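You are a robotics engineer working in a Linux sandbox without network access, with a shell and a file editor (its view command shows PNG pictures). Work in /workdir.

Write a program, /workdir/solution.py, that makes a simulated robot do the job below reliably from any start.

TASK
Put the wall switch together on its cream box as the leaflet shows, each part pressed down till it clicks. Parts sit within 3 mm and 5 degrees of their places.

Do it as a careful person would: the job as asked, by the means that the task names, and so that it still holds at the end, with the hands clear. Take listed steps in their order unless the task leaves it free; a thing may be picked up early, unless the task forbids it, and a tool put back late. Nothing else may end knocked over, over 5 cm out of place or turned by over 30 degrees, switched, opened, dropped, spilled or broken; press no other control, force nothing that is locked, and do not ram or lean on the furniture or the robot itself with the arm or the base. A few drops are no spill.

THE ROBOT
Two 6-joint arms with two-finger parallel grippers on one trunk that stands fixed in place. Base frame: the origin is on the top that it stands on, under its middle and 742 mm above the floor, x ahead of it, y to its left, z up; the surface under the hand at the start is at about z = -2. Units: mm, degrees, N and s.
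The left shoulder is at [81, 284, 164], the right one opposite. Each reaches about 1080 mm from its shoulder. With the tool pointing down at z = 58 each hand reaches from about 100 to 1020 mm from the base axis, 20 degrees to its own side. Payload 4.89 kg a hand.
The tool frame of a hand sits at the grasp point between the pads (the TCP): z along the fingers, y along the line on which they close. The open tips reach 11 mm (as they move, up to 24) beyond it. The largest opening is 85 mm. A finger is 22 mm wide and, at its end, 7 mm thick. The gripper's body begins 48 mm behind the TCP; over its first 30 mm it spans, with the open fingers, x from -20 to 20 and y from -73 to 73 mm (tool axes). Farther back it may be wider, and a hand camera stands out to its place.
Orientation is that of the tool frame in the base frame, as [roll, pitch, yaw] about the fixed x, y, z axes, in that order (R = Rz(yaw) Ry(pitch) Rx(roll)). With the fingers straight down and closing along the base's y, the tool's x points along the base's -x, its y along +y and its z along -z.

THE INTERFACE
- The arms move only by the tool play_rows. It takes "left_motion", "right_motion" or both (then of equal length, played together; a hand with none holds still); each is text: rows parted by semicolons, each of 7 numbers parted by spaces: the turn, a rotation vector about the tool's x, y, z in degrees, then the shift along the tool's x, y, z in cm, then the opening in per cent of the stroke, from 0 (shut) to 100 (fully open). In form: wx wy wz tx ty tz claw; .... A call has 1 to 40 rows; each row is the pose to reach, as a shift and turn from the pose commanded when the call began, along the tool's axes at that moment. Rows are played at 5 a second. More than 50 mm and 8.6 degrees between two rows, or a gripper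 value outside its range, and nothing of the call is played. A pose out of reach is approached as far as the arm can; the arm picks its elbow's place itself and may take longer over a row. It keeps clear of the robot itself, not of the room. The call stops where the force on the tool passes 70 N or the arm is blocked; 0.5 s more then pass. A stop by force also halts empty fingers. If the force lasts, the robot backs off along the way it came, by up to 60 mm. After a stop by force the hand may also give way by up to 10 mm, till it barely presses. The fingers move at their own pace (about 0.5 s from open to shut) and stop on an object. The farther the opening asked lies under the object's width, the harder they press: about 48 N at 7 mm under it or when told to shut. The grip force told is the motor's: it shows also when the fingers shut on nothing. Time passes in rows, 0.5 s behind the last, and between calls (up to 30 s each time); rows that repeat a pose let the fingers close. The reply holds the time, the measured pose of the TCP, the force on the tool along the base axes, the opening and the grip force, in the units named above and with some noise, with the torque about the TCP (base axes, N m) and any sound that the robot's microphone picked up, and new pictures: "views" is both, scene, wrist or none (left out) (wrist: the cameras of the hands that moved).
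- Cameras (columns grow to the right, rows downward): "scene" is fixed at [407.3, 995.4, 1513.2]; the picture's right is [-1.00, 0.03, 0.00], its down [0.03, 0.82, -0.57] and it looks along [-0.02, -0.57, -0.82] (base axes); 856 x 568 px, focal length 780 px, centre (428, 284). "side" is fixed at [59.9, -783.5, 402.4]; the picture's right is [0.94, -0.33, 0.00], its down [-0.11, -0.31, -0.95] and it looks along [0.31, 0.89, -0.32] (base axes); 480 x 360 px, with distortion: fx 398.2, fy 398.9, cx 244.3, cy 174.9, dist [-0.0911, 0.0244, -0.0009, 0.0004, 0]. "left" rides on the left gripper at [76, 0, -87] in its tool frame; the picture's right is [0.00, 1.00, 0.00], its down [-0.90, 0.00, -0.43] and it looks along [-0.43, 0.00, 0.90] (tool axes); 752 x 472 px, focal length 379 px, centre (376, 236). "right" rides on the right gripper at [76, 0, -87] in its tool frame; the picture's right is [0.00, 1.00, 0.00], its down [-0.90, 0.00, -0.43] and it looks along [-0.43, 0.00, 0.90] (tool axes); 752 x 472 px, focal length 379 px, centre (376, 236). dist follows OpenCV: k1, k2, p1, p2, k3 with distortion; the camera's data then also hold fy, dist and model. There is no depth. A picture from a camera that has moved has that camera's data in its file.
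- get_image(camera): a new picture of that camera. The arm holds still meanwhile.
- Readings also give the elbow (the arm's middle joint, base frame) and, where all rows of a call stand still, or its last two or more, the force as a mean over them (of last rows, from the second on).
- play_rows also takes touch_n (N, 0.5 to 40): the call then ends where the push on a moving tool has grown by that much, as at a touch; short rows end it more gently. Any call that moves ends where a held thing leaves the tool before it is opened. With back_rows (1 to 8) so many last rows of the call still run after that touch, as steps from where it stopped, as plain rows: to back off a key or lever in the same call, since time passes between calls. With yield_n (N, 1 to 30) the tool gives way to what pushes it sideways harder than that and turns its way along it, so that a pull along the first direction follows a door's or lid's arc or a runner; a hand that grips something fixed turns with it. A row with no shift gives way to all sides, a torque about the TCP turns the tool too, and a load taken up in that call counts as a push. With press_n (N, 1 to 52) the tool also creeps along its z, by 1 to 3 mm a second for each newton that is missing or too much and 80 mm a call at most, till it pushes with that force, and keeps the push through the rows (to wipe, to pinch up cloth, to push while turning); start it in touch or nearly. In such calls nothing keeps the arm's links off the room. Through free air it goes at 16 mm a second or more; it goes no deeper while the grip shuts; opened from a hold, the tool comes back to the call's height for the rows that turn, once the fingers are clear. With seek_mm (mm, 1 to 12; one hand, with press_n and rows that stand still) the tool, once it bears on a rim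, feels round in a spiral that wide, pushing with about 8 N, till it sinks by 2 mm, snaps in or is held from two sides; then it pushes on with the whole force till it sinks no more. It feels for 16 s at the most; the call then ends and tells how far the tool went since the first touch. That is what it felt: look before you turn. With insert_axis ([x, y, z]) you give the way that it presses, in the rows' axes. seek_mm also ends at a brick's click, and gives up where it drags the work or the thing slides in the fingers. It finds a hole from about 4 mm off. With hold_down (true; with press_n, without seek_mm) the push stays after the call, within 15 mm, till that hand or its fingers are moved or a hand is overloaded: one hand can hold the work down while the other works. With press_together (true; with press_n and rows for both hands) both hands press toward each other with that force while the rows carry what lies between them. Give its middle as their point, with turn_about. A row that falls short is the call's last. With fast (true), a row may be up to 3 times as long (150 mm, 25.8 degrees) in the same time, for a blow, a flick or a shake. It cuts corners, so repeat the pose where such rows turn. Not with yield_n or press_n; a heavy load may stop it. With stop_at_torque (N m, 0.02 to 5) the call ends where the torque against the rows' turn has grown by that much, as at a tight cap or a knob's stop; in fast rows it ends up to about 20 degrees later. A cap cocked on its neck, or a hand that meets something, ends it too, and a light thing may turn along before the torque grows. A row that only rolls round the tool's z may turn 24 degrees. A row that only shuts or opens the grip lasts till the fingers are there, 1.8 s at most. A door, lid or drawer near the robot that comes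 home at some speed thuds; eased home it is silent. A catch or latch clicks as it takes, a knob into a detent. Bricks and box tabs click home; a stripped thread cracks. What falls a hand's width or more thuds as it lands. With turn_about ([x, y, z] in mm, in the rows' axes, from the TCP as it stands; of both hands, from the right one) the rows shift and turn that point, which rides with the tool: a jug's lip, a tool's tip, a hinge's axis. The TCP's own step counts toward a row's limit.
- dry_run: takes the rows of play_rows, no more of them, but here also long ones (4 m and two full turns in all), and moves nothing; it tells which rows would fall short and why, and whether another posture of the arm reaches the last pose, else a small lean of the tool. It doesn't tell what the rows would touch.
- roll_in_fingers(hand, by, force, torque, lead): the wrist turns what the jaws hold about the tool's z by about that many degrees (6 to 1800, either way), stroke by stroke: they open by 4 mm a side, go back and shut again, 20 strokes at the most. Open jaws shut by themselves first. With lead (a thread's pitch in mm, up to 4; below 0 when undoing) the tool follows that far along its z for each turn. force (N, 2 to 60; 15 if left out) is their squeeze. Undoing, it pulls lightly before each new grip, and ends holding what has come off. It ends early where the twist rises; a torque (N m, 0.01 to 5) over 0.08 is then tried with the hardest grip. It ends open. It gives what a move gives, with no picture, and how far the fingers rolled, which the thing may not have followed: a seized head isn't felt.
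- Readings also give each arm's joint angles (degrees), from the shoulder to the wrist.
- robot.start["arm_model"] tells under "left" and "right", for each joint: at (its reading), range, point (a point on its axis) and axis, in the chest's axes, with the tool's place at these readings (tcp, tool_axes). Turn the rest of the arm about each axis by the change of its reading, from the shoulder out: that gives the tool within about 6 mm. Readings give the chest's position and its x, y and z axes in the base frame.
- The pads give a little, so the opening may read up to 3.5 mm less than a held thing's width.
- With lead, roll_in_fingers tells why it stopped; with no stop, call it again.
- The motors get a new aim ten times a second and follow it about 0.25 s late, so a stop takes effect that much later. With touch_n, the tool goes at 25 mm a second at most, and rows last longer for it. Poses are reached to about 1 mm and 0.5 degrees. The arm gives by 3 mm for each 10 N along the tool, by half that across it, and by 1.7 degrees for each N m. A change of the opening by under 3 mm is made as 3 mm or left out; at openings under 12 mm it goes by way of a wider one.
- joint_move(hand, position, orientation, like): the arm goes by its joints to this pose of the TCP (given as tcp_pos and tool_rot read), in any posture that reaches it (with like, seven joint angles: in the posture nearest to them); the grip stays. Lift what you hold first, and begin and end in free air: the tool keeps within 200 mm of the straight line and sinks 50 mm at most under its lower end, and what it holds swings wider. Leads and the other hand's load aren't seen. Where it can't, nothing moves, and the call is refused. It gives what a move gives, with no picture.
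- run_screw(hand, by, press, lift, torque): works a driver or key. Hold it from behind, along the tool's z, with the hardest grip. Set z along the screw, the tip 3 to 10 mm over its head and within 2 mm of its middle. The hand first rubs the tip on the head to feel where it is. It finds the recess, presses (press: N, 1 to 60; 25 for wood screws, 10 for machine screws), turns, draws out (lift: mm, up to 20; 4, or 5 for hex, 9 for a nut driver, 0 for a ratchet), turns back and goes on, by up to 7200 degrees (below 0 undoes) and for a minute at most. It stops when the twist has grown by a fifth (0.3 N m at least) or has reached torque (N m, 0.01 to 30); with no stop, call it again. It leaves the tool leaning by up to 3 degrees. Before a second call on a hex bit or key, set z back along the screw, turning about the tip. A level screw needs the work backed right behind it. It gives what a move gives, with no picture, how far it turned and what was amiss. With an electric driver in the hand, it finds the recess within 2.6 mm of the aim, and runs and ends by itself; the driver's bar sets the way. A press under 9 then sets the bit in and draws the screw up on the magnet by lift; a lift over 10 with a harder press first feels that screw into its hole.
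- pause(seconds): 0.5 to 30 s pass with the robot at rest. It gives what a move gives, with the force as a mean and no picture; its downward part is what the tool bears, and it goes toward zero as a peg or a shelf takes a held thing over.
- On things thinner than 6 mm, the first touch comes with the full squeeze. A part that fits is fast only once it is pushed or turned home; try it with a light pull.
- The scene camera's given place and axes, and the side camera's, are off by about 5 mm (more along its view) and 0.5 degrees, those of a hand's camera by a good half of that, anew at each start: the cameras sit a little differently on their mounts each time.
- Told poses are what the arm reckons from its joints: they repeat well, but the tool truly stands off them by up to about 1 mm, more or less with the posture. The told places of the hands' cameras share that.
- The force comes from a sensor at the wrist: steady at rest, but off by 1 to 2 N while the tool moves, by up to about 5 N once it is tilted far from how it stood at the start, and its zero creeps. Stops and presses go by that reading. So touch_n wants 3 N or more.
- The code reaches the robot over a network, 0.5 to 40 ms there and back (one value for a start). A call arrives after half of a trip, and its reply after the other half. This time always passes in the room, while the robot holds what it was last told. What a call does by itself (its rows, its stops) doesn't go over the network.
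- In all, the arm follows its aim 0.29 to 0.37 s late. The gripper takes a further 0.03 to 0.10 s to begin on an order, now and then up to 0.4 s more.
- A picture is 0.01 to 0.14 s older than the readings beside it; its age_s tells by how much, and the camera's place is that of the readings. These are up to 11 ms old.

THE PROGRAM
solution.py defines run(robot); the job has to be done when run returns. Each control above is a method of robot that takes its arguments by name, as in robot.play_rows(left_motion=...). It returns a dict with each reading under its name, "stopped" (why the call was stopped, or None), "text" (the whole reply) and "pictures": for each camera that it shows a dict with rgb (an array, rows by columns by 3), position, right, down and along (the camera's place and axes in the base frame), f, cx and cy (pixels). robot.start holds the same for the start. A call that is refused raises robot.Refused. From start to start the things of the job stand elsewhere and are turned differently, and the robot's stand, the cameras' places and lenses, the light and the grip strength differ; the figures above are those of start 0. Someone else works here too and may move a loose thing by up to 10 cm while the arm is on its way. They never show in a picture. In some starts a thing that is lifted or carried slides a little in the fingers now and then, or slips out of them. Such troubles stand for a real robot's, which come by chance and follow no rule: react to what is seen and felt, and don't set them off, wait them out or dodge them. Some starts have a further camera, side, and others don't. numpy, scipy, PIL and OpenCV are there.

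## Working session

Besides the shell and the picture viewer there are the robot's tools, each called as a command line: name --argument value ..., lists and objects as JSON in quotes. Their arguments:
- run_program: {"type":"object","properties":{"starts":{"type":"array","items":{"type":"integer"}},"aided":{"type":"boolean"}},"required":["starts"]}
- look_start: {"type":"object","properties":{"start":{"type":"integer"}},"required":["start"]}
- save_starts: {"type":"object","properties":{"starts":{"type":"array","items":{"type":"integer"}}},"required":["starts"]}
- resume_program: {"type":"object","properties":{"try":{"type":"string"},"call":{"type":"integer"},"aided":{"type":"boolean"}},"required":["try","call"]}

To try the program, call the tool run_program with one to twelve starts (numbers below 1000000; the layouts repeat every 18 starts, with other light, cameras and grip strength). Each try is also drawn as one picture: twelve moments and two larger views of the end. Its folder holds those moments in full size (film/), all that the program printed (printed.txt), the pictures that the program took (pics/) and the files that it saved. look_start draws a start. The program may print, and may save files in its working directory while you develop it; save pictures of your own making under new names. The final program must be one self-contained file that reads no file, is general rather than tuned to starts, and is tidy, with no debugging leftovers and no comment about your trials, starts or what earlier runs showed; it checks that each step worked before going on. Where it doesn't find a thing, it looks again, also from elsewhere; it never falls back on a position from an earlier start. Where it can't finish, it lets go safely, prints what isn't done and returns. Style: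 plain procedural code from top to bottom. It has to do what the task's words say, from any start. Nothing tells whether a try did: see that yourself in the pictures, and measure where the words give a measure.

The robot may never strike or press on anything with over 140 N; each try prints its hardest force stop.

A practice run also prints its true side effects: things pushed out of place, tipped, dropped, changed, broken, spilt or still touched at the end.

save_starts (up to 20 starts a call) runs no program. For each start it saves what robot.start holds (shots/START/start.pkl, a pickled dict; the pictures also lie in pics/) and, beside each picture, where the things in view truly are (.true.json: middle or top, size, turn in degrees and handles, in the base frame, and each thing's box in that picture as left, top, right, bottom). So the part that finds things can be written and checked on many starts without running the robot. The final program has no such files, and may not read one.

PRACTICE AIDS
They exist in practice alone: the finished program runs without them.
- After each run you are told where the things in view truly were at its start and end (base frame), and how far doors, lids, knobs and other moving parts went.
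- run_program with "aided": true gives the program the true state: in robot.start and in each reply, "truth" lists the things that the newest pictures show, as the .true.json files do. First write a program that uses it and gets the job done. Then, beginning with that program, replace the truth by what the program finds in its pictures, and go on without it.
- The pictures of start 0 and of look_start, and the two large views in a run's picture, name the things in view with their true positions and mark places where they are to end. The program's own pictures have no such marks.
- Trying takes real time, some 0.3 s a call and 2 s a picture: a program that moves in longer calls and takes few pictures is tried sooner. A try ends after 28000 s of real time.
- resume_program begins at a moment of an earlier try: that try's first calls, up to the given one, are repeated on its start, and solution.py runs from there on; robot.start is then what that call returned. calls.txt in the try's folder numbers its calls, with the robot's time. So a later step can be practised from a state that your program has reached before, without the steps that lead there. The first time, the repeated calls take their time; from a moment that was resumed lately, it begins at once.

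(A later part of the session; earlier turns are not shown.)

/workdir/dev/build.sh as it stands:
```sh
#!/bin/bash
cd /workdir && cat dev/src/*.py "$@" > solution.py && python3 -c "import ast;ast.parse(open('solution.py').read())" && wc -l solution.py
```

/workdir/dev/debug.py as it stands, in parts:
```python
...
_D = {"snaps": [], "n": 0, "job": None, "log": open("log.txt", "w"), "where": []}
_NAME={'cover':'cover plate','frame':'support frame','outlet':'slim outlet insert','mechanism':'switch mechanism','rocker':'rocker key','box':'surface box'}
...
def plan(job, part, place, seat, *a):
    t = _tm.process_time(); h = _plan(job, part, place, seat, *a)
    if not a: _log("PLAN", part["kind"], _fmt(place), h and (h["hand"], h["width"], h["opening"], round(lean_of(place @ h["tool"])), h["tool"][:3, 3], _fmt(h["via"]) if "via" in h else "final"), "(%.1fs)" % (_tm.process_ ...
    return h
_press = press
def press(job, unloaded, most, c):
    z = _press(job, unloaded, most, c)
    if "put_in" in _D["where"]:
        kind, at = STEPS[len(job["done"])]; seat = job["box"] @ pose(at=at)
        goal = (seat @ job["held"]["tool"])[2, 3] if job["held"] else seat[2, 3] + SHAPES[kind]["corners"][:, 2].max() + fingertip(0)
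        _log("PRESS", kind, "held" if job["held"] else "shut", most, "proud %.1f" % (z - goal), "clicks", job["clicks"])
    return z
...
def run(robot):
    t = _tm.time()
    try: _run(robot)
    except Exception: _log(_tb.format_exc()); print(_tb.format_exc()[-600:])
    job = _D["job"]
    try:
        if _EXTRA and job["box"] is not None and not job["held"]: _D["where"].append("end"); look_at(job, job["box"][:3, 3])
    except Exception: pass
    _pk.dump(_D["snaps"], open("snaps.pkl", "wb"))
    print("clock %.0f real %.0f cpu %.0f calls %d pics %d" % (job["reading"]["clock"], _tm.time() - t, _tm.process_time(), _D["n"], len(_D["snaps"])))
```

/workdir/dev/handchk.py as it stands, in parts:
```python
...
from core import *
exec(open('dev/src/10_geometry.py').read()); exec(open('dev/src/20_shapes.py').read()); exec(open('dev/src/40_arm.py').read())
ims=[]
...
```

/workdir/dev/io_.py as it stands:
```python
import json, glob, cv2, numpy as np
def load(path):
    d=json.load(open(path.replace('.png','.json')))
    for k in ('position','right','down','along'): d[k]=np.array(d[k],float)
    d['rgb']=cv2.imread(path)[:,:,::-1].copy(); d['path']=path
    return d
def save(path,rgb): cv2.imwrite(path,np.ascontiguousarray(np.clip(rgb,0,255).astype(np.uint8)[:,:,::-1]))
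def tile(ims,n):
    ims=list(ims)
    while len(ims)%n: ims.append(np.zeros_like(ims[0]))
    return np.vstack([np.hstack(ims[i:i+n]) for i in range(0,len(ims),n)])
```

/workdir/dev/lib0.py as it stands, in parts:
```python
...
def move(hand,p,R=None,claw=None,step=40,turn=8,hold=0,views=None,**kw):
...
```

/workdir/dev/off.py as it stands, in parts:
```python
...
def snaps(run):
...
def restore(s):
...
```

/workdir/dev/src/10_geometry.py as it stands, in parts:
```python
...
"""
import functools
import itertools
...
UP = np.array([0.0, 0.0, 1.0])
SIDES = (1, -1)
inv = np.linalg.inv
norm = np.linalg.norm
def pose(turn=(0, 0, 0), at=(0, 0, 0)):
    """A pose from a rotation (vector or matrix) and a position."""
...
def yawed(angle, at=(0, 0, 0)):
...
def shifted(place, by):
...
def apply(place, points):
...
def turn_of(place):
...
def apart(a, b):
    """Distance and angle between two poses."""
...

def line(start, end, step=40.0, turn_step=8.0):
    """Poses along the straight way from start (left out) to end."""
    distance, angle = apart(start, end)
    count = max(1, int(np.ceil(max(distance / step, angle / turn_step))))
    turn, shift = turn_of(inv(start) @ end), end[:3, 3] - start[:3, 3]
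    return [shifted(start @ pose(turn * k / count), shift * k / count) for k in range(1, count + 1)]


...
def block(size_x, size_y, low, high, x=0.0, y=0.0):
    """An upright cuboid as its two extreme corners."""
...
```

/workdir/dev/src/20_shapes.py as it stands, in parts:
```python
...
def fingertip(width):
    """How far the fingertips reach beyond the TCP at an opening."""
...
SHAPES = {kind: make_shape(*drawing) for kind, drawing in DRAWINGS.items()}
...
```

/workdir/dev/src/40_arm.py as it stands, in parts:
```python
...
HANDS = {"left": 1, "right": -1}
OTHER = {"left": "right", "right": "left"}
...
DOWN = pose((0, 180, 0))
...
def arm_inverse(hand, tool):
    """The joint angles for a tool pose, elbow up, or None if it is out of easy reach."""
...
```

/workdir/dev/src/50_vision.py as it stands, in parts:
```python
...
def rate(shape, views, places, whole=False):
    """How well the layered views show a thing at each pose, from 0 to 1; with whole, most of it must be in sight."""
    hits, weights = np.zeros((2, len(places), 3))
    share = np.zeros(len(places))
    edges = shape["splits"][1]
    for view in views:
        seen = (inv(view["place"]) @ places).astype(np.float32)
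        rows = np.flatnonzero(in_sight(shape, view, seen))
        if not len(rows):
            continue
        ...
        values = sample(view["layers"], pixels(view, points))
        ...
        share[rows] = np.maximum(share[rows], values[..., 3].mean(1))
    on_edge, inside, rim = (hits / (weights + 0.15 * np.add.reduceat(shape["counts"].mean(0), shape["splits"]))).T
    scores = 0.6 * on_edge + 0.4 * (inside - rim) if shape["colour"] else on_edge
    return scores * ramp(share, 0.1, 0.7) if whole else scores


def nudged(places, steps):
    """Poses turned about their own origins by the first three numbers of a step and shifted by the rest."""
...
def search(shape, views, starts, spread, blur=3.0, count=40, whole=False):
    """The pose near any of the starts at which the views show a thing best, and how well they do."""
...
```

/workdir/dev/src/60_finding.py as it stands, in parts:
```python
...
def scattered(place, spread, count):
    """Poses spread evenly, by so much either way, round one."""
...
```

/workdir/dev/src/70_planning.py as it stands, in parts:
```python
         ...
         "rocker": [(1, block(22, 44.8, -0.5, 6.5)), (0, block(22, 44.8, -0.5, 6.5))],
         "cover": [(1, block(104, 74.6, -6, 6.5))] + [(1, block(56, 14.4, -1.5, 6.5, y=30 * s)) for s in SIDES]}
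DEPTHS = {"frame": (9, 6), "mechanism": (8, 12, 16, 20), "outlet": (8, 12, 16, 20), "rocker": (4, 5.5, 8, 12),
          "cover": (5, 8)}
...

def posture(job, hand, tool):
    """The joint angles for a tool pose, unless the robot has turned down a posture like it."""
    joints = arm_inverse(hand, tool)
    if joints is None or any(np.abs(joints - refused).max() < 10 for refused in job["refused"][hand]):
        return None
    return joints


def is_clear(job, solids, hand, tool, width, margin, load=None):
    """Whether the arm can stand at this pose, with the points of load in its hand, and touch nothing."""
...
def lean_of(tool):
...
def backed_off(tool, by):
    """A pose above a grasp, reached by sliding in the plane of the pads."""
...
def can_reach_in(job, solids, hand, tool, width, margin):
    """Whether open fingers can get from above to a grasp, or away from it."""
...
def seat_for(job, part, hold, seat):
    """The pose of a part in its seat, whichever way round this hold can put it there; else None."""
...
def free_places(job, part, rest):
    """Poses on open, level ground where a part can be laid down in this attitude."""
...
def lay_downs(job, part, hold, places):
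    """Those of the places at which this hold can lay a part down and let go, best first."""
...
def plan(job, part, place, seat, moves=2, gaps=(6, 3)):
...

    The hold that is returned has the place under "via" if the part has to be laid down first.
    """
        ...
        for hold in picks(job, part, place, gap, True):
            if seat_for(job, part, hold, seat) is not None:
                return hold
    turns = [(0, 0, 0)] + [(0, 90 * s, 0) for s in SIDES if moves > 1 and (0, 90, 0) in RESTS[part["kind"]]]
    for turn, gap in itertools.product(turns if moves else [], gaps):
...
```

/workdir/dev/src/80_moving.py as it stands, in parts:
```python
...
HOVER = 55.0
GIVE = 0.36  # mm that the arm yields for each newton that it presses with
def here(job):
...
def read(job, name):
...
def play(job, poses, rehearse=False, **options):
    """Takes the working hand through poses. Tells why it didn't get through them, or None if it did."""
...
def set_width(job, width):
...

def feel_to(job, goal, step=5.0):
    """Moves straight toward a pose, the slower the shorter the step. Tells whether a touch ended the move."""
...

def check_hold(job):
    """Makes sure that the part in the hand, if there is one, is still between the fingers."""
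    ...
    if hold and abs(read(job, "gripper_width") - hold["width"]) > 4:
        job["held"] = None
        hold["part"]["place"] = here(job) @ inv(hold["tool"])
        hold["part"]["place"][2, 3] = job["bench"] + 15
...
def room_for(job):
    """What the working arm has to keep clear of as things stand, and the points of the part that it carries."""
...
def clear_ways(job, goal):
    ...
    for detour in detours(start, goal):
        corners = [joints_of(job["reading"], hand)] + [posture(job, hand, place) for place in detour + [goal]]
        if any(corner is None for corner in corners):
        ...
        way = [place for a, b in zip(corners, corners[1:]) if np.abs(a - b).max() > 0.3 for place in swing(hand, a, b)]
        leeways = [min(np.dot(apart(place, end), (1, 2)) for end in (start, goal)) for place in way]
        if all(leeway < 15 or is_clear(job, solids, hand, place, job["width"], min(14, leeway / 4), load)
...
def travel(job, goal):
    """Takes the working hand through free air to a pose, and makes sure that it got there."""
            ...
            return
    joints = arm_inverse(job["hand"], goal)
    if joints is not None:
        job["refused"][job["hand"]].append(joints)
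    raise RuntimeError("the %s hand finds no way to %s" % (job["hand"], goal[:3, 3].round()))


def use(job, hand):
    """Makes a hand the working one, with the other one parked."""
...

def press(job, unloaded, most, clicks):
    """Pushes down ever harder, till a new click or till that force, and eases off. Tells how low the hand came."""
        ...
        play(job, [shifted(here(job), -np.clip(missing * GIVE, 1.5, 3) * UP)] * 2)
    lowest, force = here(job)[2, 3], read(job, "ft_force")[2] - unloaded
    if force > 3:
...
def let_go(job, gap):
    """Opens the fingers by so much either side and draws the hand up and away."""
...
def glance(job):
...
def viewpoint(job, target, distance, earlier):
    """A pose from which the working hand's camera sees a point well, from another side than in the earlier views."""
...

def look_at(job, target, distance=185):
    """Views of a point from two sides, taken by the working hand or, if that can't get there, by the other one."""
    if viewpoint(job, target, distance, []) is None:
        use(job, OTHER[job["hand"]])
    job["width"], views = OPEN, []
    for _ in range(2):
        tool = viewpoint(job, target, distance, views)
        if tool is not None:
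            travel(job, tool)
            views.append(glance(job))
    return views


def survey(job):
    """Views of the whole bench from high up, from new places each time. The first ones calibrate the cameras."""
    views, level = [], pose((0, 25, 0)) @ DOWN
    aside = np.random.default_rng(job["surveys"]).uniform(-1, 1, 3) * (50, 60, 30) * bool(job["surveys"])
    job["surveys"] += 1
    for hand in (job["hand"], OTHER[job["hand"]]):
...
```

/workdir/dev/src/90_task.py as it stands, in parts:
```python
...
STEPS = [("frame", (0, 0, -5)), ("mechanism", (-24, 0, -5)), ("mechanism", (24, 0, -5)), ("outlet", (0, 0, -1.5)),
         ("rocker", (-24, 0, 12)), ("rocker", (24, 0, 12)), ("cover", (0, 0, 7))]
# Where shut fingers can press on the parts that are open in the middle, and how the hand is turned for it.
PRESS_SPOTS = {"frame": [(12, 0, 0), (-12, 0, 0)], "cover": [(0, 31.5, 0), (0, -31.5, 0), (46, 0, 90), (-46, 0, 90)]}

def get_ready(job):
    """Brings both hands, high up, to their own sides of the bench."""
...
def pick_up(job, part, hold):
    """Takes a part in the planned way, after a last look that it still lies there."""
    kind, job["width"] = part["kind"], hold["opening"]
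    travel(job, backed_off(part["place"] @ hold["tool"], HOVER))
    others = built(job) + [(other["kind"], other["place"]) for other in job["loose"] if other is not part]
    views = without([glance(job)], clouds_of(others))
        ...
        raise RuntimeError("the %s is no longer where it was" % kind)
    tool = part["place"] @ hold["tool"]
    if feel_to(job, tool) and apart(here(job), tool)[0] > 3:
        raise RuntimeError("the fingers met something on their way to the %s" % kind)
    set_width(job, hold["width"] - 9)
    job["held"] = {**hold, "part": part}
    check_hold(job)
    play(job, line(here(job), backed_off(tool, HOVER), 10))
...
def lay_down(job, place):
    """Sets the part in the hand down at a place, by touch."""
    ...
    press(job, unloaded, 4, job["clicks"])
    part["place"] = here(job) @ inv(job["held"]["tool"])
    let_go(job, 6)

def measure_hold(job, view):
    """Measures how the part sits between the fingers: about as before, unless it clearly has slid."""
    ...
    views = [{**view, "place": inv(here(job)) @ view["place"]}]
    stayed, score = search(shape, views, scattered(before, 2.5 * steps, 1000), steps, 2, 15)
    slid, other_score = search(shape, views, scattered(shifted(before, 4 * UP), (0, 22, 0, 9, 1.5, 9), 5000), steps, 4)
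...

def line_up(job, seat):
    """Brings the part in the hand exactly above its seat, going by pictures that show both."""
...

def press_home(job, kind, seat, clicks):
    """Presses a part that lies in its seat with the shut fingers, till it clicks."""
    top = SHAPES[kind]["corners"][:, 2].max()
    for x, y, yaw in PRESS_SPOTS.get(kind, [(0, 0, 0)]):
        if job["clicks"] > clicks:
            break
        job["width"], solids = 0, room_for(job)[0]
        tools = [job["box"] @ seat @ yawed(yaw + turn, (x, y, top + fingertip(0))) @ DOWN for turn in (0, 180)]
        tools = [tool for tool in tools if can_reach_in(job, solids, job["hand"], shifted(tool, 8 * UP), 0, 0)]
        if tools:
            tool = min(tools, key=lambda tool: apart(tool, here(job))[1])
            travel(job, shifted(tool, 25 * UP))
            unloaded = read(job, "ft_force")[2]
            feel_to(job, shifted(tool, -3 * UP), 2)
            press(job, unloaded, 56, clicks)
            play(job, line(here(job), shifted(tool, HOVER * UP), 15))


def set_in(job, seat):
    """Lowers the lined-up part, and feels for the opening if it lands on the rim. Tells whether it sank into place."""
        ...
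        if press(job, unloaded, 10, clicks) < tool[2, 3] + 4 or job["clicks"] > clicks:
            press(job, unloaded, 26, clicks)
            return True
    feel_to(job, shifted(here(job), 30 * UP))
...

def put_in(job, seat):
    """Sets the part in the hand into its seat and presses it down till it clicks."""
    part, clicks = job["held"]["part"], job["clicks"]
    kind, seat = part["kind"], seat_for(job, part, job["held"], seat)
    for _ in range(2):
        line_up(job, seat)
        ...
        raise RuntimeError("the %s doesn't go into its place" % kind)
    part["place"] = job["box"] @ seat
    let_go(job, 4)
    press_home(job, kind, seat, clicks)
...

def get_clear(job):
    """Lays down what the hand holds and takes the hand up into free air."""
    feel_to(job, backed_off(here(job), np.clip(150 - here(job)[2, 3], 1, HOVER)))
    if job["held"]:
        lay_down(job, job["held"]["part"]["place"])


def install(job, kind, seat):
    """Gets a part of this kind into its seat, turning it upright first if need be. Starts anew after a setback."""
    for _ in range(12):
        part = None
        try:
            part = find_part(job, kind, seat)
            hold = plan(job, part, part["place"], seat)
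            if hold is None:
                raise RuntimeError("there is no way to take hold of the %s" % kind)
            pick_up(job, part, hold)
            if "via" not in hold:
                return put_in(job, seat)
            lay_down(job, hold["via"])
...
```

```bash
cd /workdir && python3 - <<'EOF'
p='dev/src/50_vision.py'; s=open(p).read()
s=s.replace("""    on_edge, inside, rim = (hits / (weights + 0.15 * np.add.reduceat(shape["counts"].mean(0), shape["splits"]))).T
""","""    doubt = shape.get("doubt", 0.15) * np.add.reduceat(shape["counts"].mean(0), shape["splits"])
    on_edge, inside, rim = (hits / (weights + doubt)).T
""")
open(p,'w').write(s)
p='dev/src/70_planning.py'; s=open(p).read()
s=s.replace("""+ [(1, block(56, 14.4, -1.5, 6.5, y=30 * s)) for s in SIDES]}""","""+ [(1, block(56, 14.4, -1.5, 6.5, y=30 * s)) for s in SIDES]
         + [(0, block(23.4, 32, -1.5, 6.5, x=47.3 * s)) for s in SIDES]}""")
open(p,'w').write(s)
EOF
cat > dev/t_hold2.py <<'EOF'
exec(open('/workdir/dev/off.py').read())
np.set_printoptions(precision=1)
# local optima of the in-hand fit, for each first picture of a line_up
import collections
res=collections.defaultdict(list)
for run in sys.argv[1:]:
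    S=snaps(run)
    for k,s in enumerate(S):
        if not('line_up' in s['where']): continue
        job,v=restore(s); h=job['held']; kind=h['part']['kind']
        if 'line_up' not in S[k-1]['where']: first=h['tool'].copy()
        elif 'line_up' in S[k-2]['where']: continue
        steps=np.array([0, 1, 0, 0.8, 0.6, 0.8]); before=inv(first); views=[{**v,"place":inv(here(job))@v["place"]}]
        for name,extra in (('a',dict(colour=None)),('b',dict(colour=None,doubt=1)),('c',dict(colour=None,doubt=5))):
            shape={**SHAPES[kind],**extra}
            a,sa=search(shape,views,scattered(before,2.5*steps,1000),steps,2,15)
            st=scattered(shifted(before,4*UP),(0,25,0,11,1.5,11),5000); C=shape['corners']
            far=np.array([norm(apply(p,C)-apply(a,C),axis=1).max()>6 for p in st])
            b,sb=search(shape,views,st[far],steps,4)
            d=norm(apply(b,C)-apply(a,C),axis=1).max()
            if d>2.5:
                res[name,kind].append(sb/sa)
                if sb/sa>.93: print(run,k,kind,name,'%.2f %.2f'%(sa,sb/sa),a[:3,3]-before[:3,3],turn_of(a@inv(before))[1].round(),b[:3,3]-before[:3,3],turn_of(b@inv(before))[1].round(),flush=True)
EOF
(python3 dev/t_hold2.py 010_start2 012_start18 012_start19 012_start21 012_start22 > /tmp/p1 & python3 dev/t_hold2.py 010_start15 012_start25 012_start27 012_start34 012_start35 > /tmp/p2; wait); cat /tmp/p1 /tmp/p2
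```

```text
010_start2 18 mechanism a 0.44 0.94 [1.6 0.3 1.3] 3.0 [0.5 0.4 2.7] 6.0
010_start2 27 mechanism b 0.21 0.97 [0.2 0.3 1.1] 2.0 [-5.5  0.4 -1.3] -31.0
010_start2 27 mechanism c 0.06 0.99 [0.2 0.3 1.1] 2.0 [-9.6  1.1  5. ] -29.0
010_start2 28 mechanism c 0.07 0.94 [1.3 0.1 0.1] -1.0 [10.8  0.6 10.4] -21.0
010_start2 32 mechanism a 0.49 1.03 [-0.1  0.1  3.7] -1.0 [-8.   0.1  4.9] -31.0
010_start2 32 mechanism b 0.25 1.01 [-0.1  0.1  3.7] -1.0 [-10.5   0.4   8.9] -29.0
010_start2 32 mechanism c 0.08 0.99 [-0.1  0.1  3.7] -1.0 [-8.4  0.2  5.6] -31.0
010_start2 33 mechanism a 0.41 1.17 [0.5 0.7 2.7] -1.0 [-9.   1.1  6.2] -28.0
010_start2 33 mechanism b 0.21 1.16 [0.5 0.8 2.6] -2.0 [-7.5  0.9  3.9] -29.0
010_start2 33 mechanism c 0.07 1.11 [0.6 0.8 2.6] -2.0 [-8.4  0.7  5.2] -28.0
010_start2 37 mechanism a 0.51 0.94 [ 0.3  0.2 -0. ] -1.0 [-5.8  0.5 -2.5] -32.0
010_start2 37 mechanism b 0.26 0.93 [ 0.3  0.2 -0. ] -1.0 [-8.6  0.2  1.8] -30.0
010_start2 37 mechanism c 0.08 0.97 [ 0.3  0.2 -0. ] -1.0 [-3.5  1.2 -5.9] -31.0
010_start2 38 mechanism b 0.24 1.06 [ 0.4  0.1 -0.3] -1.0 [-5.2  0.1 -3.4] -31.0
010_start2 38 mechanism c 0.07 1.10 [ 0.4  0.1 -0.3] -1.0 [-8.2  0.1  1.1] -29.0
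010_start2 46 outlet a 0.45 1.00 [ 0.2 -0.1  0.6] 5.0 [ 1.6  0.1 -1.4] 2.0
010_start2 46 outlet b 0.23 0.99 [ 0.1 -0.1  0.6] 5.0 [ 1.6  0.  -1.3] 2.0
010_start2 46 outlet c 0.07 0.99 [ 0.2 -0.1  0.5] 5.0 [ 1.6  0.  -1.3] 2.0
010_start2 47 outlet a 0.46 1.01 [0.3 0.1 0.7] 5.0 [ 1.5  0.3 -0.9] 3.0
010_start2 47 outlet b 0.23 1.00 [ 1.3  0.3 -0.7] 3.0 [-0.2 -0.   1.3] 5.0
010_start2 52 rocker a 0.32 1.37 [ 2.8 -0.8  0.6] -2.0 [1.1 0.3 7.7] 10.0
010_start2 52 rocker b 0.18 1.47 [ 3.2 -1.   0.1] -2.0 [1.9 0.1 6.7] 11.0
010_start2 52 rocker c 0.06 1.41 [ 3.4 -1.  -0.2] -1.0 [-2.7 -0.8 12.7] 8.0
010_start2 53 rocker a 0.32 1.53 [ 2.6 -0.3  2. ] 2.0 [-1.1  0.7 10.1] 9.0
010_start2 53 rocker b 0.16 1.90 [1.5 1.4 3.5] 2.0 [2.2 0.4 5.8] 12.0
010_start2 53 rocker c 0.05 1.80 [ 2.6 -0.3  2. ] 2.0 [1.3 0.5 7. ] 11.0
010_start2 65 cover a 0.38 1.45 [1.9 1.2 1.1] 2.0 [-0.7  0.3  5.5] -0.0
010_start2 65 cover b 0.22 1.47 [1.9 1.2 1.1] 2.0 [-0.7  0.3  5.5] -0.0
010_start2 65 cover c 0.08 1.50 [1.9 1.2 1.1] 2.0 [-0.7  0.3  5.5] -0.0
012_start18 25 mechanism a 0.51 1.04 [ 0.2  0.5 -1.7] -0.0 [-7.   0.6 -2.5] -32.0
012_start18 25 mechanism b 0.26 1.02 [ 0.   0.4 -1.5] -0.0 [-7.   0.6 -2.5] -32.0
012_start18 25 mechanism c 0.07 1.10 [-0.9  0.5 -0.3] 2.0 [-5.4  0.4 -5.5] -30.0
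012_start18 26 mechanism a 0.54 1.00 [ 0.3  0.2 -2.2] -0.0 [-8.2  0.4 -1. ] -29.0
012_start18 26 mechanism b 0.27 1.00 [ 0.2  0.2 -2.1] -0.0 [-8.8  0.3 -0.2] -29.0
012_start18 26 mechanism c 0.08 1.02 [ 0.2  0.2 -2.1] -0.0 [-8.3  0.4 -0.9] -30.0
012_start18 46 rocker c 0.10 1.07 [-0.5 -0.  -0.5] -2.0 [13.7  0.6 16.7] -26.0
012_start18 47 rocker a 0.62 0.95 [ 0.1  0.2 -0.9] 0.0 [ 1.6 -0.1 -2.8] 2.0
012_start19 20 mechanism b 0.20 0.95 [ 0.5 -0.   0.1] 2.0 [-11.1   0.   -2.2] -33.0
012_start19 20 mechanism c 0.06 0.95 [ 0.5 -0.   0.1] 2.0 [-11.1   0.   -2.2] -33.0
012_start19 41 mechanism a 0.44 1.09 [-0.6  0.4 -0.4] -0.0 [-8.3 -0.4 -6.6] -32.0
012_start19 41 mechanism b 0.22 1.05 [-0.8  0.4 -0.2] -0.0 [-12.2   0.2  -0.2] -32.0
012_start19 41 mechanism c 0.07 1.06 [-0.8  0.4 -0.2] -0.0 [-12.7   0.2   0.6] -32.0
012_start19 42 mechanism a 0.40 1.17 [-1.   0.4 -0. ] -0.0 [-12.    0.4  -0.6] -32.0
012_start19 42 mechanism b 0.20 1.16 [-0.9  0.5 -0.2] 0.0 [-12.    0.4  -0.6] -32.0
012_start19 42 mechanism c 0.06 1.15 [-0.9  0.5 -0.2] 0.0 [-12.7   0.2   0.4] -32.0
012_start19 49 outlet a 0.44 1.00 [-0.2 -0.5 -0.9] -0.0 [-1.4 -0.4  0.8] 2.0
012_start19 49 outlet b 0.22 1.01 [-0.2 -0.5 -0.9] -0.0 [-1.4 -0.4  0.8] 2.0
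012_start19 50 outlet a 0.47 0.96 [-0.1 -0.6 -1.1] -0.0 [-1.3 -0.6  0.6] 2.0
012_start19 50 outlet c 0.07 0.96 [-0.1 -0.6 -1.1] -0.0 [-1.4 -0.5  0.8] 2.0
012_start19 58 rocker c 0.08 0.95 [-0.3 -0.1  0.6] 1.0 [-9.6  1.2  5.8] -28.0
012_start19 63 rocker a 0.63 0.96 [ 0.  -0.2 -1.4] 0.0 [ 1.8 -0.5 -3.6] 2.0
012_start21 17 mechanism a 0.48 1.08 [ 0.4 -0.  -0.5] -1.0 [-6.3 -0.2 -1.5] -30.0
012_start21 17 mechanism b 0.24 1.09 [ 0.2 -0.1 -0.1] -0.0 [-8.4 -0.4  1.9] -31.0
012_start21 17 mechanism c 0.07 1.05 [ 0.2 -0.1 -0.1] -0.0 [-9.7 -0.6  3.7] -29.0
012_start21 18 mechanism a 0.52 1.02 [ 0.3  0.3 -0.6] -1.0 [-8.2  0.5  1.3] -31.0
012_start21 18 mechanism c 0.08 1.00 [ 0.3  0.4 -0.6] -1.0 [-8.4 -0.   1.6] -31.0
012_start21 25 mechanism b 0.20 0.99 [-0.5 -0.2  1.1] 1.0 [-8.3 -0.2  2. ] -27.0
012_start21 25 mechanism c 0.06 0.99 [-0.6 -0.2  1.2] 1.0 [-5.3 -0.3 -2.6] -30.0
012_start21 26 mechanism b 0.20 0.96 [ 0.1 -0.  -0.1] 0.0 [-6.6  0.1 -0.8] -28.0
012_start21 26 mechanism c 0.06 1.01 [ 0.1 -0.  -0.1] 0.0 [9.2 4.2 9.7] -22.0
012_start21 38 rocker a 0.41 1.08 [-0.2  0.1 -2.1] -1.0 [ 3.6  0.9 -6.9] 4.0
012_start21 38 rocker b 0.22 1.00 [-0.2  0.1 -2.1] -1.0 [ 4.  -2.3 -7.4] 4.0
012_start21 38 rocker c 0.07 0.98 [-0.2  0.1 -2.1] -1.0 [ 3.4 -2.2 -6.7] 3.0
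012_start21 43 rocker c 0.09 1.06 [-0.5  0.1  0.1] 0.0 [15.4 -1.8 14.6] -27.0
012_start21 44 rocker b 0.31 0.95 [-0.1  0.1 -0. ] 0.0 [-1.5  0.4  1.9] -1.0
012_start22 17 mechanism a 0.49 1.02 [-0.5  0.3  0.6] -0.0 [-7.1  0.5  0.3] -29.0
012_start22 17 mechanism b 0.25 1.04 [-0.5  0.3  0.6] -0.0 [-8.   0.4  1.8] -29.0
012_start22 17 mechanism c 0.08 1.02 [-0.5  0.3  0.7] -0.0 [-9.7  0.3  4.6] -29.0
012_start22 18 mechanism a 0.47 0.95 [-0.5  0.4  0.6] -0.0 [-6.2  0.2 -1.2] -29.0
012_start22 18 mechanism b 0.24 0.93 [-0.5  0.4  0.6] -0.0 [-3.9 -0.1 -5. ] -28.0
012_start22 18 mechanism c 0.07 0.96 [-0.5  0.4  0.6] -0.0 [-8.3  0.4  2.2] -28.0
012_start22 25 mechanism a 0.49 1.20 [ 0.2  0.  -0.5] -0.0 [-4.3 -0.6 -5.1] -31.0
012_start22 25 mechanism b 0.25 1.11 [ 0.1 -0.  -0.3] -0.0 [-7.  -0.2 -0.8] -28.0
012_start22 25 mechanism c 0.08 1.19 [ 0.1 -0.  -0.3] -0.0 [-4.5 -0.5 -4.6] -31.0
012_start22 26 mechanism a 0.39 0.98 [ 0.6  0.3 -0.8] -0.0 [-11.4  -0.1  -2.5] -32.0
012_start22 26 mechanism b 0.20 1.09 [ 0.6  0.3 -0.8] -0.0 [11.8  2.   6.4] -23.0
012_start22 26 mechanism c 0.06 1.03 [ 0.6  0.3 -0.8] -0.0 [12.4  0.8  5.1] -23.0
010_start15 18 mechanism a 0.42 0.93 [-0.8  0.9  1.6] 1.0 [-1.9  0.8  3.5] 2.0
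010_start15 18 mechanism b 0.22 0.96 [-1.   0.9  1.9] 1.0 [-11.6   0.4   6.7] -30.0
010_start15 19 mechanism a 0.45 0.96 [-0.7  0.6  0.9] 1.0 [-7.9  0.1 -0. ] -31.0
010_start15 19 mechanism b 0.23 0.99 [-0.7  0.6  0.9] 1.0 [-8.9 -0.   1.6] -30.0
010_start15 23 mechanism a 0.44 1.07 [0.9 0.3 0.4] -1.0 [-8.2  0.8 -3.4] -32.0
010_start15 23 mechanism b 0.22 1.07 [0.7 0.2 0.7] -1.0 [-7.   0.7 -5.2] -31.0
010_start15 23 mechanism c 0.07 1.03 [0.7 0.2 0.7] -1.0 [-6.9  0.7 -5.3] -31.0
010_start15 40 mechanism a 0.40 1.25 [0.2 0.1 0.9] -1.0 [-5.9  0.7 -7. ] -31.0
010_start15 40 mechanism b 0.20 1.19 [0.2 0.1 0.9] -1.0 [-5.7  0.2 -7.3] -31.0
010_start15 40 mechanism c 0.06 1.12 [-0.1  0.2  1.4] -1.0 [-10.4   0.2   0.2] -31.0
010_start15 41 mechanism a 0.40 1.16 [0.2 0.2 0.8] -1.0 [-9.   0.4 -2.1] -32.0
010_start15 41 mechanism b 0.20 1.10 [0.2 0.2 0.8] -1.0 [-6.4  0.8 -6.2] -31.0
010_start15 41 mechanism c 0.06 1.10 [0.2 0.2 0.9] -1.0 [-10.7   0.3   0.7] -31.0
010_start15 45 mechanism a 0.46 0.99 [ 0.1 -0.4 -0.7] -2.0 [-3.2 -1.2 -9.4] -21.0
010_start15 46 mechanism a 0.43 1.08 [ 0.  -0.3 -0.3] -2.0 [-6.8 -0.  -0.2] -30.0
010_start15 46 mechanism b 0.22 1.07 [ 0.1 -0.3 -0.4] -2.0 [-4.5 -0.1 -4.3] -31.0
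010_start15 46 mechanism c 0.07 1.05 [ 0.  -0.3 -0.3] -2.0 [-4.3  0.1 -4.6] -31.0
010_start15 50 mechanism a 0.40 1.02 [ 0.  -0.1  1.7] -1.0 [-5.4 -0.8 -8.2] -25.0
010_start15 50 mechanism b 0.20 1.04 [ 0.  -0.1  1.7] -1.0 [-13.2  -0.3   5.8] -30.0
010_start15 50 mechanism c 0.06 1.07 [ 0.  -0.1  1.7] -1.0 [-4.2 -1.1 -9.9] -26.0
010_start15 51 mechanism b 0.20 0.96 [0.9 0.1 0.4] -1.0 [-5.2 -0.5 -7.3] -30.0
010_start15 51 mechanism c 0.06 0.94 [0.7 0.2 0.9] -1.0 [-10.8  -1.4   1. ] -26.0
010_start15 55 mechanism a 0.43 1.04 [ 0.1 -0.2 -0. ] -1.0 [-6.7  0.7 -7.3] -32.0
010_start15 55 mechanism b 0.22 0.96 [ 0.1 -0.2  0. ] -1.0 [-7.1  0.8 -6.5] -31.0
010_start15 55 mechanism c 0.07 0.95 [ 0.1 -0.2  0. ] -1.0 [-10.4   0.2  -2. ] -26.0
010_start15 56 mechanism a 0.41 0.93 [ 0.   0.  -0.4] -1.0 [-7.7  0.4  1.1] -29.0
010_start15 56 mechanism b 0.21 0.96 [-0.2  0.1 -0. ] -1.0 [-7.1  0.2 -0.5] -29.0
010_start15 56 mechanism c 0.06 0.94 [-0.   0.1 -0.3] -1.0 [-7.7  0.4  0.8] -30.0
010_start15 64 outlet a 0.44 0.94 [-2.3 -0.4  0.6] -2.0 [-0.8 -0.5 -1.3] -4.0
010_start15 64 outlet b 0.22 0.94 [-2.3 -0.4  0.6] -2.0 [-0.8 -0.5 -1.4] -4.0
010_start15 80 rocker b 0.31 0.97 [0.  0.2 0.2] 3.0 [ 3.1 -0.5 -3.8] 6.0
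012_start25 17 mechanism a 0.46 1.18 [-0.1 -0.   0.3] 1.0 [-6.6  0.3 -0.1] -31.0
012_start25 17 mechanism b 0.23 1.16 [-0.1 -0.   0.3] 1.0 [-6.6  0.3 -0.1] -31.0
012_start25 17 mechanism c 0.07 1.11 [-0.1 -0.   0.3] 1.0 [-5.3  0.  -2.4] -31.0
012_start25 25 mechanism a 0.46 1.23 [0.6 0.1 0. ] 3.0 [-5.5  0.  -1.8] -30.0
012_start25 25 mechanism b 0.23 1.22 [0.6 0.1 0. ] 2.0 [-5.5  0.  -1.8] -30.0
012_start25 25 mechanism c 0.07 1.20 [0.6 0.1 0. ] 2.0 [-5.3 -0.1 -2.1] -30.0
012_start25 26 mechanism a 0.44 1.19 [ 1.1  0.3 -0.9] 0.0 [-5.9  0.6 -1.5] -30.0
012_start25 26 mechanism b 0.22 1.19 [ 1.1  0.3 -0.9] 0.0 [-5.7  0.1 -1.8] -30.0
012_start25 26 mechanism c 0.07 1.18 [0.1 0.5 0.4] 2.0 [-5.7  0.1 -1.8] -30.0
012_start25 33 outlet a 0.47 0.96 [ 1.  -0.2 -0.3] 1.0 [-0.3 -0.2  1.4] 3.0
012_start25 33 outlet b 0.23 1.04 [-0.1 -0.2  1.1] 2.0 [ 1.2 -0.2 -0.6] 0.0
012_start25 33 outlet c 0.07 1.04 [-0.1 -0.2  1.1] 2.0 [ 1.2 -0.2 -0.7] 0.0
012_start25 34 outlet b 0.24 0.94 [ 1.1  0.3 -0.5] 1.0 [-0.1  0.3  1.2] 3.0
012_start25 34 outlet c 0.07 0.95 [ 1.1  0.2 -0.4] 1.0 [-0.   0.3  1.1] 3.0
012_start25 46 rocker a 0.54 0.93 [-1.3  0.2 -0. ] -1.0 [-3.6 -0.4  2.8] -3.0
012_start27 17 mechanism a 0.44 1.00 [ 0.3 -0.1  0.9] 3.0 [-11.3   0.8   7.1] -28.0
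012_start27 17 mechanism b 0.22 1.11 [ 0.3 -0.1  0.9] 3.0 [-8.1  0.1  2.2] -31.0
012_start27 17 mechanism c 0.07 1.09 [ 0.3 -0.1  0.9] 3.0 [-7.8  0.1  1.6] -31.0
012_start27 28 mechanism b 0.23 1.19 [ 0.4 -0.1 -0.3] 1.0 [-6.7  0.4 -0.9] -30.0
012_start27 28 mechanism c 0.07 1.21 [ 0.4 -0.1 -0.3] 1.0 [-7.   0.6 -0.3] -29.0
012_start27 29 mechanism a 0.48 1.00 [ 0.8 -0.1 -0.4] -0.0 [-0.4  0.1  1.4] 1.0
012_start27 29 mechanism b 0.24 1.06 [ 0.8 -0.1 -0.3] -0.0 [-6.6  0.4 -0.8] -30.0
012_start27 29 mechanism c 0.07 1.05 [ 0.8 -0.1 -0.3] -0.0 [-8.6  0.4  2.2] -29.0
012_start27 39 outlet c 0.07 0.93 [ 0.5 -0.1  0.3] -0.0 [-1.1 -0.4  2.5] 2.0
012_start34 21 mechanism b 0.22 1.09 [-1.1 -0.4 -0.7] 1.0 [-6.9  0.7 -4.3] -30.0
012_start34 21 mechanism c 0.07 1.04 [-1.2 -0.4 -0.5] 1.0 [-11.9   0.2   4.4] -28.0
012_start34 22 mechanism a 0.43 1.11 [-0.9 -0.3 -0.9] 1.0 [-7.9  0.1 -2.5] -30.0
012_start34 22 mechanism b 0.22 1.10 [-0.9 -0.3 -0.7] 1.0 [-8.6 -0.  -1.4] -31.0
012_start34 22 mechanism c 0.07 1.11 [-0.9 -0.3 -0.7] 1.0 [-11.   -0.1   2.8] -29.0
012_start34 29 mechanism a 0.42 1.05 [-0.3 -0.1  0.6] 3.0 [-8.6  0.1  1.8] -30.0
012_start34 29 mechanism b 0.21 1.07 [-0.5 -0.1  0.9] 3.0 [-9.1  0.1  2.2] -29.0
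012_start34 29 mechanism c 0.07 1.02 [-0.6 -0.1  1.1] 3.0 [-11.4   0.6   5.8] -29.0
012_start34 30 mechanism a 0.42 1.08 [-0.   0.   0.9] 2.0 [-9.1  0.2  2.6] -29.0
012_start34 30 mechanism b 0.22 1.04 [-0.3  0.1  1.2] 3.0 [-9.   0.2  2.4] -29.0
012_start34 30 mechanism c 0.07 1.01 [-0.9  0.3  2.1] 3.0 [-8.4  0.4  1.5] -29.0
012_start34 40 outlet a 0.47 0.96 [ 0.2  0.1 -0.1] 0.0 [-1.5 -0.   2.2] 2.0
012_start34 40 outlet b 0.23 0.97 [ 0.2  0.1 -0.1] 0.0 [-1.5 -0.   2.2] 2.0
012_start34 40 outlet c 0.07 1.01 [-1.1  0.   1.7] 2.0 [ 0.3  0.1 -0.3] 0.0
012_start34 48 rocker c 0.09 1.10 [-0.4  0.1  0.6] 2.0 [14.3  2.6 15.9] -22.0
012_start35 10 frame b 0.23 0.93 [-0.2  0.4 -1.1] 0.0 [-8.5 -0.3  4. ] -15.0
012_start35 10 frame c 0.06 1.01 [-0.2  0.5 -1.1] 0.0 [-8.5 -0.3  4.1] -15.0
012_start35 24 mechanism a 0.43 1.08 [ 0.   0.2 -0.5] 1.0 [-7.6  0.7 -1.1] -31.0
012_start35 24 mechanism b 0.22 1.07 [ 0.   0.2 -0.5] 1.0 [-9.4  0.5  1.5] -30.0
012_start35 24 mechanism c 0.06 1.06 [-0.8  0.3  0.6] 3.0 [-7.4  0.7 -1.4] -31.0
012_start35 32 outlet a 0.48 0.99 [-1.6  0.3  0.9] 3.0 [-0.5  0.4 -0.6] 0.0
012_start35 32 outlet b 0.24 0.99 [-1.7  0.3  1.1] 3.0 [-0.5  0.4 -0.6] 0.0
012_start35 32 outlet c 0.07 0.99 [-1.7  0.3  1.1] 3.0 [-0.5  0.4 -0.6] 0.0
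012_start35 40 rocker c 0.09 1.06 [-0.5  0.4  1.2] 2.0 [12.8 -0.9 19.8] -25.0
```

```bash
cd /workdir && python3 - <<'EOF'
p='dev/src/50_vision.py'; s=open(p).read()
s=s.replace("""    doubt = shape.get("doubt", 0.15) * np.add.reduceat(shape["counts"].mean(0), shape["splits"])
    on_edge, inside, rim = (hits / (weights + doubt)).T
""","""    on_edge, inside, rim = (hits / (weights + 0.15 * np.add.reduceat(shape["counts"].mean(0), shape["splits"]))).T
""")
open(p,'w').write(s)
p='dev/src/90_task.py'; s=open(p).read()
old=s[s.index("    stayed, score = search("):s.index("def line_up")]
new='''    found = [search(shape, views, scattered(before, 2.5 * steps, 1000), steps, 2, 15)]
    for tip in (-11, 0, 11):
        slid = shifted(before, 4 * UP) @ pose((0, tip, 0))
        found.append(search(shape, views, scattered(slid, (0, 6, 0, 8, 1.5, 8), 2500), steps, 3, 20))
    hold["tool"] = inv(max(found, key=lambda one: one[1] * (130 - sum(apart(one[0], before))))[0])


'''
open(p,'w').write(s.replace(old,new))
EOF
cat > dev/t_hold2.py <<'EOF'
exec(open('/workdir/dev/off.py').read())
np.set_printoptions(precision=1)
import collections
res=collections.defaultdict(list); R=np.random.default_rng(0)
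for run in sys.argv[1:]:
    S=snaps(run)
    for k,s in enumerate(S):
        if not('line_up' in s['where']) or 'line_up' in S[k-1]['where']: continue
        job,v=restore(s); h=job['held']; kind=h['part']['kind']; b=inv(h['tool'])
        measure_hold(job,v); ref=inv(h['tool'])
        if sum(apart(ref,b))>7: print('moved',run,k,kind,ref[:3,3]-b[:3,3],turn_of(ref@inv(b))[1].round())
        for rep in range(2):
            d=R.uniform((0,-15,0,-4,0,-9),(0,15,0,4,0,0)); h['tool']=inv(nudged(ref,d[None])[0]); measure_hold(job,v); n=inv(h['tool'])
            e=np.array([*(n[:3,3]-ref[:3,3]),turn_of(n@inv(ref))[1]]); res[kind].append(e)
            if abs(e).max()>4.5: print('BAD',run,k,kind,d[[3,5,1]],e)
for k,v in res.items(): print(k,len(v),np.median(np.abs(v),0),np.percentile(np.abs(v),90,0))
EOF
(python3 dev/t_hold2.py 010_start2 012_start18 012_start19 012_start21 012_start22 > /tmp/p1 & python3 dev/t_hold2.py 010_start15 012_start25 012_start27 012_start34 012_start35 > /tmp/p2; wait); cat /tmp/p1 /tmp/p2 | head -50
```

```text
moved 010_start2 52 rocker [2.2 0.1 6.1] 11.0
BAD 012_start21 17 mechanism [ -3.4  -5.1 -12.2] [ -6.7  -0.2  -1.1 -30.3]
BAD 012_start21 38 rocker [ 1.4 -6.  -5.2] [ 4.4 -1.  -5.7  5. ]
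BAD 012_start21 38 rocker [-3.8 -1.  -9. ] [-1.5  0.2  2.  -8. ]
frame 10 [0.  0.  0.  0.1] [0.1 0.  0.1 0.4]
mechanism 24 [0.1 0.  0.2 0.1] [0.8 0.1 1.  1.3]
outlet 8 [0.1 0.  0.1 0. ] [0.7 0.1 0.9 1. ]
rocker 16 [0.5 0.  0.6 0.8] [1.8 0.4 2.2 3.5]
cover 6 [0. 0. 0. 0.] [0. 0. 0. 0.]
BAD 010_start15 50 mechanism [ 0.6 -3.  -9. ] [ -4.7  -1.  -11.  -25.1]
BAD 012_start25 25 mechanism [ 1.4 -7.5 -7.6] [ -4.   -0.6  -6.  -29.6]
frame 10 [0. 0. 0. 0.] [0.  0.  0.  0.1]
mechanism 28 [0.3 0.  0.5 0.2] [0.8 0.3 1.4 1.1]
outlet 14 [0.3 0.  0.4 0.2] [0.6 0.  1.  1.4]
rocker 18 [0.4 0.  0.5 0.4] [1.  0.2 1.3 1. ]
cover 8 [0. 0. 0. 0.] [0.9 0.  0.2 0.5]
```

```bash
cd /workdir && python3 - <<'EOF'
def sub(p,*pairs):
    p='dev/src/'+p; s=open(p).read()
    for a,b in pairs:
        if isinstance(a,tuple): a=s[s.index(a[0]):s.index(a[1])]
        assert s.count(a)==1,(p,a,s.count(a)); s=s.replace(a,b)
    open(p,'w').write(s)
open('dev/sub.py','w').write('''def sub(p,*pairs):
    p='/workdir/dev/'+('' if p=='debug.py' else 'src/')+p; s=open(p).read()
    for a,b in pairs:
        if isinstance(a,tuple): i=s.index(a[0]); a=s[i:s.index(a[1],i) if a[1] else None]
        assert s.count(a)==1,(p,a,s.count(a)); s=s.replace(a,b)
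    open(p,'w').write(s)
''')
exec(open('dev/sub.py').read())
sub('10_geometry.py',("import functools","import contextlib\nimport functools"),
 ('''def line(start, end''','''def remoteness(a, b):
    """How far apart two poses of a hand are, a degree counting as 2 mm."""
    return np.dot(apart(a, b), (1, 2))


def line(start, end'''))
sub('70_planning.py',(("def posture(","def is_clear"),'''def posture(job, hand, tool):
    """The joint angles for a tool pose, or None if it is out of reach or like one that the hand failed to get to."""
    if any(remoteness(tool, refused) < 40 for refused in job["refused"][hand]):
        return None
    return arm_inverse(hand, tool)


'''))
sub('80_moving.py',
 ("min(np.dot(apart(place, end), (1, 2)) for end","min(remoteness(place, end) for end"),
 ("[posture(job, hand, place) for place in detour + [goal]]","[arm_inverse(hand, place) for place in detour + [goal]]"),
 (("    joints = arm_inverse(job[\"hand\"], goal)","    raise RuntimeError(\"the %s hand"),'''    job["refused"][job["hand"]].append(goal)
'''),
 (("def press(","    lowest, force"),'''def press(job, unloaded, most, clicks, floor=-np.inf):
    """Pushes down ever harder, till a new click, that force or that height, and eases off. Tells how low it came."""
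    for _ in range(18):
        missing = most - (read(job, "ft_force")[2] - unloaded)
        if job["clicks"] > clicks or missing < 2 or here(job)[2, 3] < floor:
            break
        play(job, [shifted(here(job), -np.clip(missing * GIVE, 1.5, 3) * UP)] * 2)
'''),
 (("def look_at(","def survey"),'''def look_at(job, target, distance=185):
    """Views of a point from two sides, taken by the working hand or, if that can't get there, by the other one."""
    views = []
    for hand in (job["hand"], OTHER[job["hand"]]):
        use(job, hand)
        for _ in range(5):
            tool = viewpoint(job, target, distance, views) if len(views) < 2 else None
            if tool is None:
                break
            with contextlib.suppress(RuntimeError):
                travel(job, tool)
                views.append(glance(job))
        if views:
            break
    return views


'''))
sub('90_task.py',
 (("# Where shut fingers","def get_ready"),'''# Parts that are open in the middle are pressed elsewhere: at these offsets along the box, with these openings.
PRESS_SPOTS = {"frame": [(12, 0), (-12, 0)], "cover": [(0, 47)]}


'''),
 ('''    kind, job["width"] = part["kind"], hold["opening"]
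    travel(job, backed_off(part["place"] @ hold["tool"], HOVER))
''','''    use(job, hold["hand"])
    kind, tool, job["width"] = part["kind"], part["place"] @ hold["tool"], hold["opening"]
    travel(job, backed_off(tool, HOVER))
'''),
 (('''    tool = part["place"] @ hold["tool"]
    if feel_to''','''    set_width(job, hold["width"] - 9)'''),'''    feel_to(job, tool)
    if apart(here(job), tool)[0] > 3:
        job["refused"][job["hand"]].append(tool)
        raise RuntimeError("the fingers don't get down to the %s" % kind)
'''),
 ('''    hold["tool"] = inv(max(found, key=lambda one: one[1] * (130 - sum(apart(one[0], before))))[0])
''','''    merits = [score * (130 - apart(place, before)[0] - apart(place, before)[1] ** 2 / 8) for place, score in found]
    hold["tool"] = inv(found[np.argmax(merits)][0])
'''),
 (("def press_home(","def set_in"),'''def press_home(job, kind, seat, clicks):
    """Presses a part that lies in its seat with the fingertips, till it clicks."""
    top = SHAPES[kind]["corners"][:, 2].max()
    for offset, width in PRESS_SPOTS.get(kind, [(0, 0)]) * 2:
        if job["clicks"] > clicks:
            break
        job["width"], solids = width, room_for(job)[0]
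        tools = [job["box"] @ seat @ yawed(turn, (offset, 0, top + fingertip(width))) @ DOWN for turn in (0, 180)]
        tools = [tool for tool in tools if can_reach_in(job, solids, job["hand"], shifted(tool, 8 * UP), width, 0)]
        if tools:
            tool = min(tools, key=lambda tool: apart(tool, here(job))[1])
            travel(job, shifted(tool, 25 * UP))
            unloaded = read(job, "ft_force")[2]
            feel_to(job, shifted(tool, -3 * UP), 2)
            press(job, unloaded, 56, clicks, tool[2, 3] - 6)
            play(job, line(here(job), shifted(tool, HOVER * UP), 15))


'''),
 ("            press(job, unloaded, 26, clicks)\n","            press(job, unloaded, 26, clicks, tool[2, 3] - 5)\n"),
 (("def get_clear(","def install"),'''def get_clear(job):
    """Takes the hand up into free air and lays down what it holds: where there is room, or else right below."""
    feel_to(job, backed_off(here(job), np.clip(150 - here(job)[2, 3], 1, HOVER)))
    hold = job["held"]
    if hold:
        places = free_places(job, hold["part"], pose(hold.get("via", pose())[:3, :3])) + [(200, hold["part"]["place"])]
        for place in itertools.islice(lay_downs(job, hold["part"], hold, places), 8):
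            if job["held"]:
                with contextlib.suppress(RuntimeError):
                    lay_down(job, place)
    if job["held"]:
        feel_to(job, shifted(here(job), (job["bench"] - here(job)[2, 3]) * UP))
        let_go(job, 6)


'''),
 ('''    for _ in range(12):
        part = None
''','''    for attempt in range(15):
        part = None
        if attempt % 5 == 0:
            job["refused"] = {hand: [] for hand in HANDS}
'''),
 ('''    part["place"] = here(job) @ inv(job["held"]["tool"])
    let_go(job, 6)''','''    let_go(job, 6)'''),
 ('''    part["place"] = job["box"] @ seat
    let_go''','''    let_go'''),
 ('''    kind, seat = part["kind"], seat_for(job, part, job["held"], seat)
''','''    kind, seat = part["kind"], job["held"]["seat"]
'''),
 ("def put_in(job, seat):","def put_in(job):"),("return put_in(job, seat)","return put_in(job)"),('if "via" not in hold:','if "seat" in hold:'))
sub('80_moving.py',('''    job["held"] = None
    set_width(''','''    hold, job["held"] = job["held"], None
    hold["part"]["place"] = here(job) @ inv(hold["tool"])
    set_width('''))
sub('70_planning.py',('''            if seat_for(job, part, hold, seat) is not None:
                return hold
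''','''            way_round = seat_for(job, part, hold, seat)
            if way_round is not None:
                return {**hold, "seat": way_round}
'''),('''has the place under "via" if the part has to be laid down first.''','''has that pose under "seat" or, if the part has to be laid down first, under "via".'''))
sub('debug.py',("def press(job, unloaded, most, c):\n    z = _press(job, unloaded, most, c)","def press(job, unloaded, most, *c):\n    z = _press(job, unloaded, most, *c)"),
 ('''(h["hand"], h["width"], h["opening"], round(lean_of(place @ h["tool"])), h["tool"][:3, 3],''','''(h["hand"], float(h["width"]), round(h["opening"]), round(lean_of(place @ h["tool"])), round(h["flaw"]), str(h["tool"][:3, 3]),'''),
 ('''    _pk.dump(_D["snaps"]''','''    try:
        T = {}
        for s in _D["snaps"][-2:]:
            for o in s["reading"].get("truth", []): T[o["name"], tuple(np.round(np.array(o["centre"]) / 5))] = o
        B = next(o for o in T.values() if o["name"] == "surface box"); M = inv(yawed(B["yaw"], B["centre"])); good = 0
        for kind, at in STEPS:
            L = [o for o in T.values() if o["name"] == _NAME[kind] and norm(apply(M, o["centre"]) - at - 18 * UP) < 2.2]
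            period = 360 if kind == "outlet" else 180
            good += any(abs((o["yaw"] - B["yaw"] + period / 2) % period - period / 2) < 3 for o in L)
        print("VERDICT %d/7 in place, clicks %d" % (good, job["clicks"]))
    except Exception as e: print("no verdict", repr(e))
    _pk.dump(_D["snaps"]'''))
EOF
python3 - <<'EOF'
import pickle
S=pickle.load(open('/workdir/runs/012_start27/snaps.pkl','rb')); print(S[-1]['reading']['truth'][0])
EOF
grep -n "is_clear\|posture(" dev/src/*.py | cut -c1-150
```

```text
{'name': 'support frame', 'centre': [229.0, -66.0, 37.0], 'size': [104.0, 58.0, 16.0], 'yaw': -83.0, 'tilt': 0, 'foot_top_z': [29.0, 45.0]}
dev/src/70_planning.py:75:def posture(job, hand, tool):
dev/src/70_planning.py:82:def is_clear(job, solids, hand, tool, width, margin, load=None):
dev/src/70_planning.py:84:    joints = posture(job, hand, tool)
dev/src/70_planning.py:142:    return all(is_clear(job, solids, hand, backed_off(tool, by), width, margin) for by in (0, 55, 7, 16, 30))
dev/src/70_planning.py:153:                joints = posture(job, hand, tool)
dev/src/70_planning.py:174:            options.append((strain(posture(job, hand, tool), joints_of(job["reading"], hand)), turn))
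dev/src/70_planning.py:204:        joints = posture(job, hand, place @ hold["tool"])
dev/src/80_moving.py:96:        if all(leeway < 15 or is_clear(job, solids, hand, place, job["width"], min(14, leeway / 4), load)
dev/src/80_moving.py:163:        joints = posture(job, hand, tool)
dev/src/80_moving.py:170:        if is_clear(job, solids, hand, tool, OPEN, 16, load):
dev/src/80_moving.py:202:            if is_clear(job, room_for(job)[0], hand, tool, OPEN, 5):
```

```bash
cd /workdir && python3 - <<'EOF'
exec(open('dev/sub.py').read())
sub('80_moving.py',
 (("def feel_to(","def check_hold"),'''def rule_out(job, goal, reason):
    """Gives up on a pose of the working hand, and keeps further plans away from it."""
    job["refused"][job["hand"]].append(goal)
    raise RuntimeError("the %s hand %s %s" % (job["hand"], reason, goal[:3, 3].round()))


def feel_to(job, goal, step=5.0):
    """Moves straight to a pose, the slower the shorter the step. Tells whether a touch ended the move."""
    touched = bool(play(job, line(here(job), goal, step, step) + [goal], touch_n=5))
    if not touched and apart(here(job), goal)[0] > 4:
        rule_out(job, goal, "can't reach")
    return touched


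'''),
 (('''    job["refused"][job["hand"]].append(goal)
    raise RuntimeError("the %s hand finds''',"def use("),'''    rule_out(job, goal, "finds no way to")


'''))
sub('90_task.py',(('''        job["refused"][job["hand"]].append(tool)''','''    set_width(job, hold["width"] - 9)'''),'''        rule_out(job, tool, "met something on its way to")
'''),
 ('''    feel_to(job, backed_off(here(job), np.clip(150 - here(job)[2, 3], 1, HOVER)))
''','''    with contextlib.suppress(RuntimeError):
        feel_to(job, backed_off(here(job), np.clip(150 - here(job)[2, 3], 1, HOVER)))
'''),
 ('''        feel_to(job, shifted(here(job), (job["bench"] - here(job)[2, 3]) * UP))
''','''        with contextlib.suppress(RuntimeError):
            feel_to(job, shifted(here(job), (job["bench"] - here(job)[2, 3]) * UP))
'''))
EOF
dev/build.sh dev/debug.py
```

```text
1460 solution.py
```

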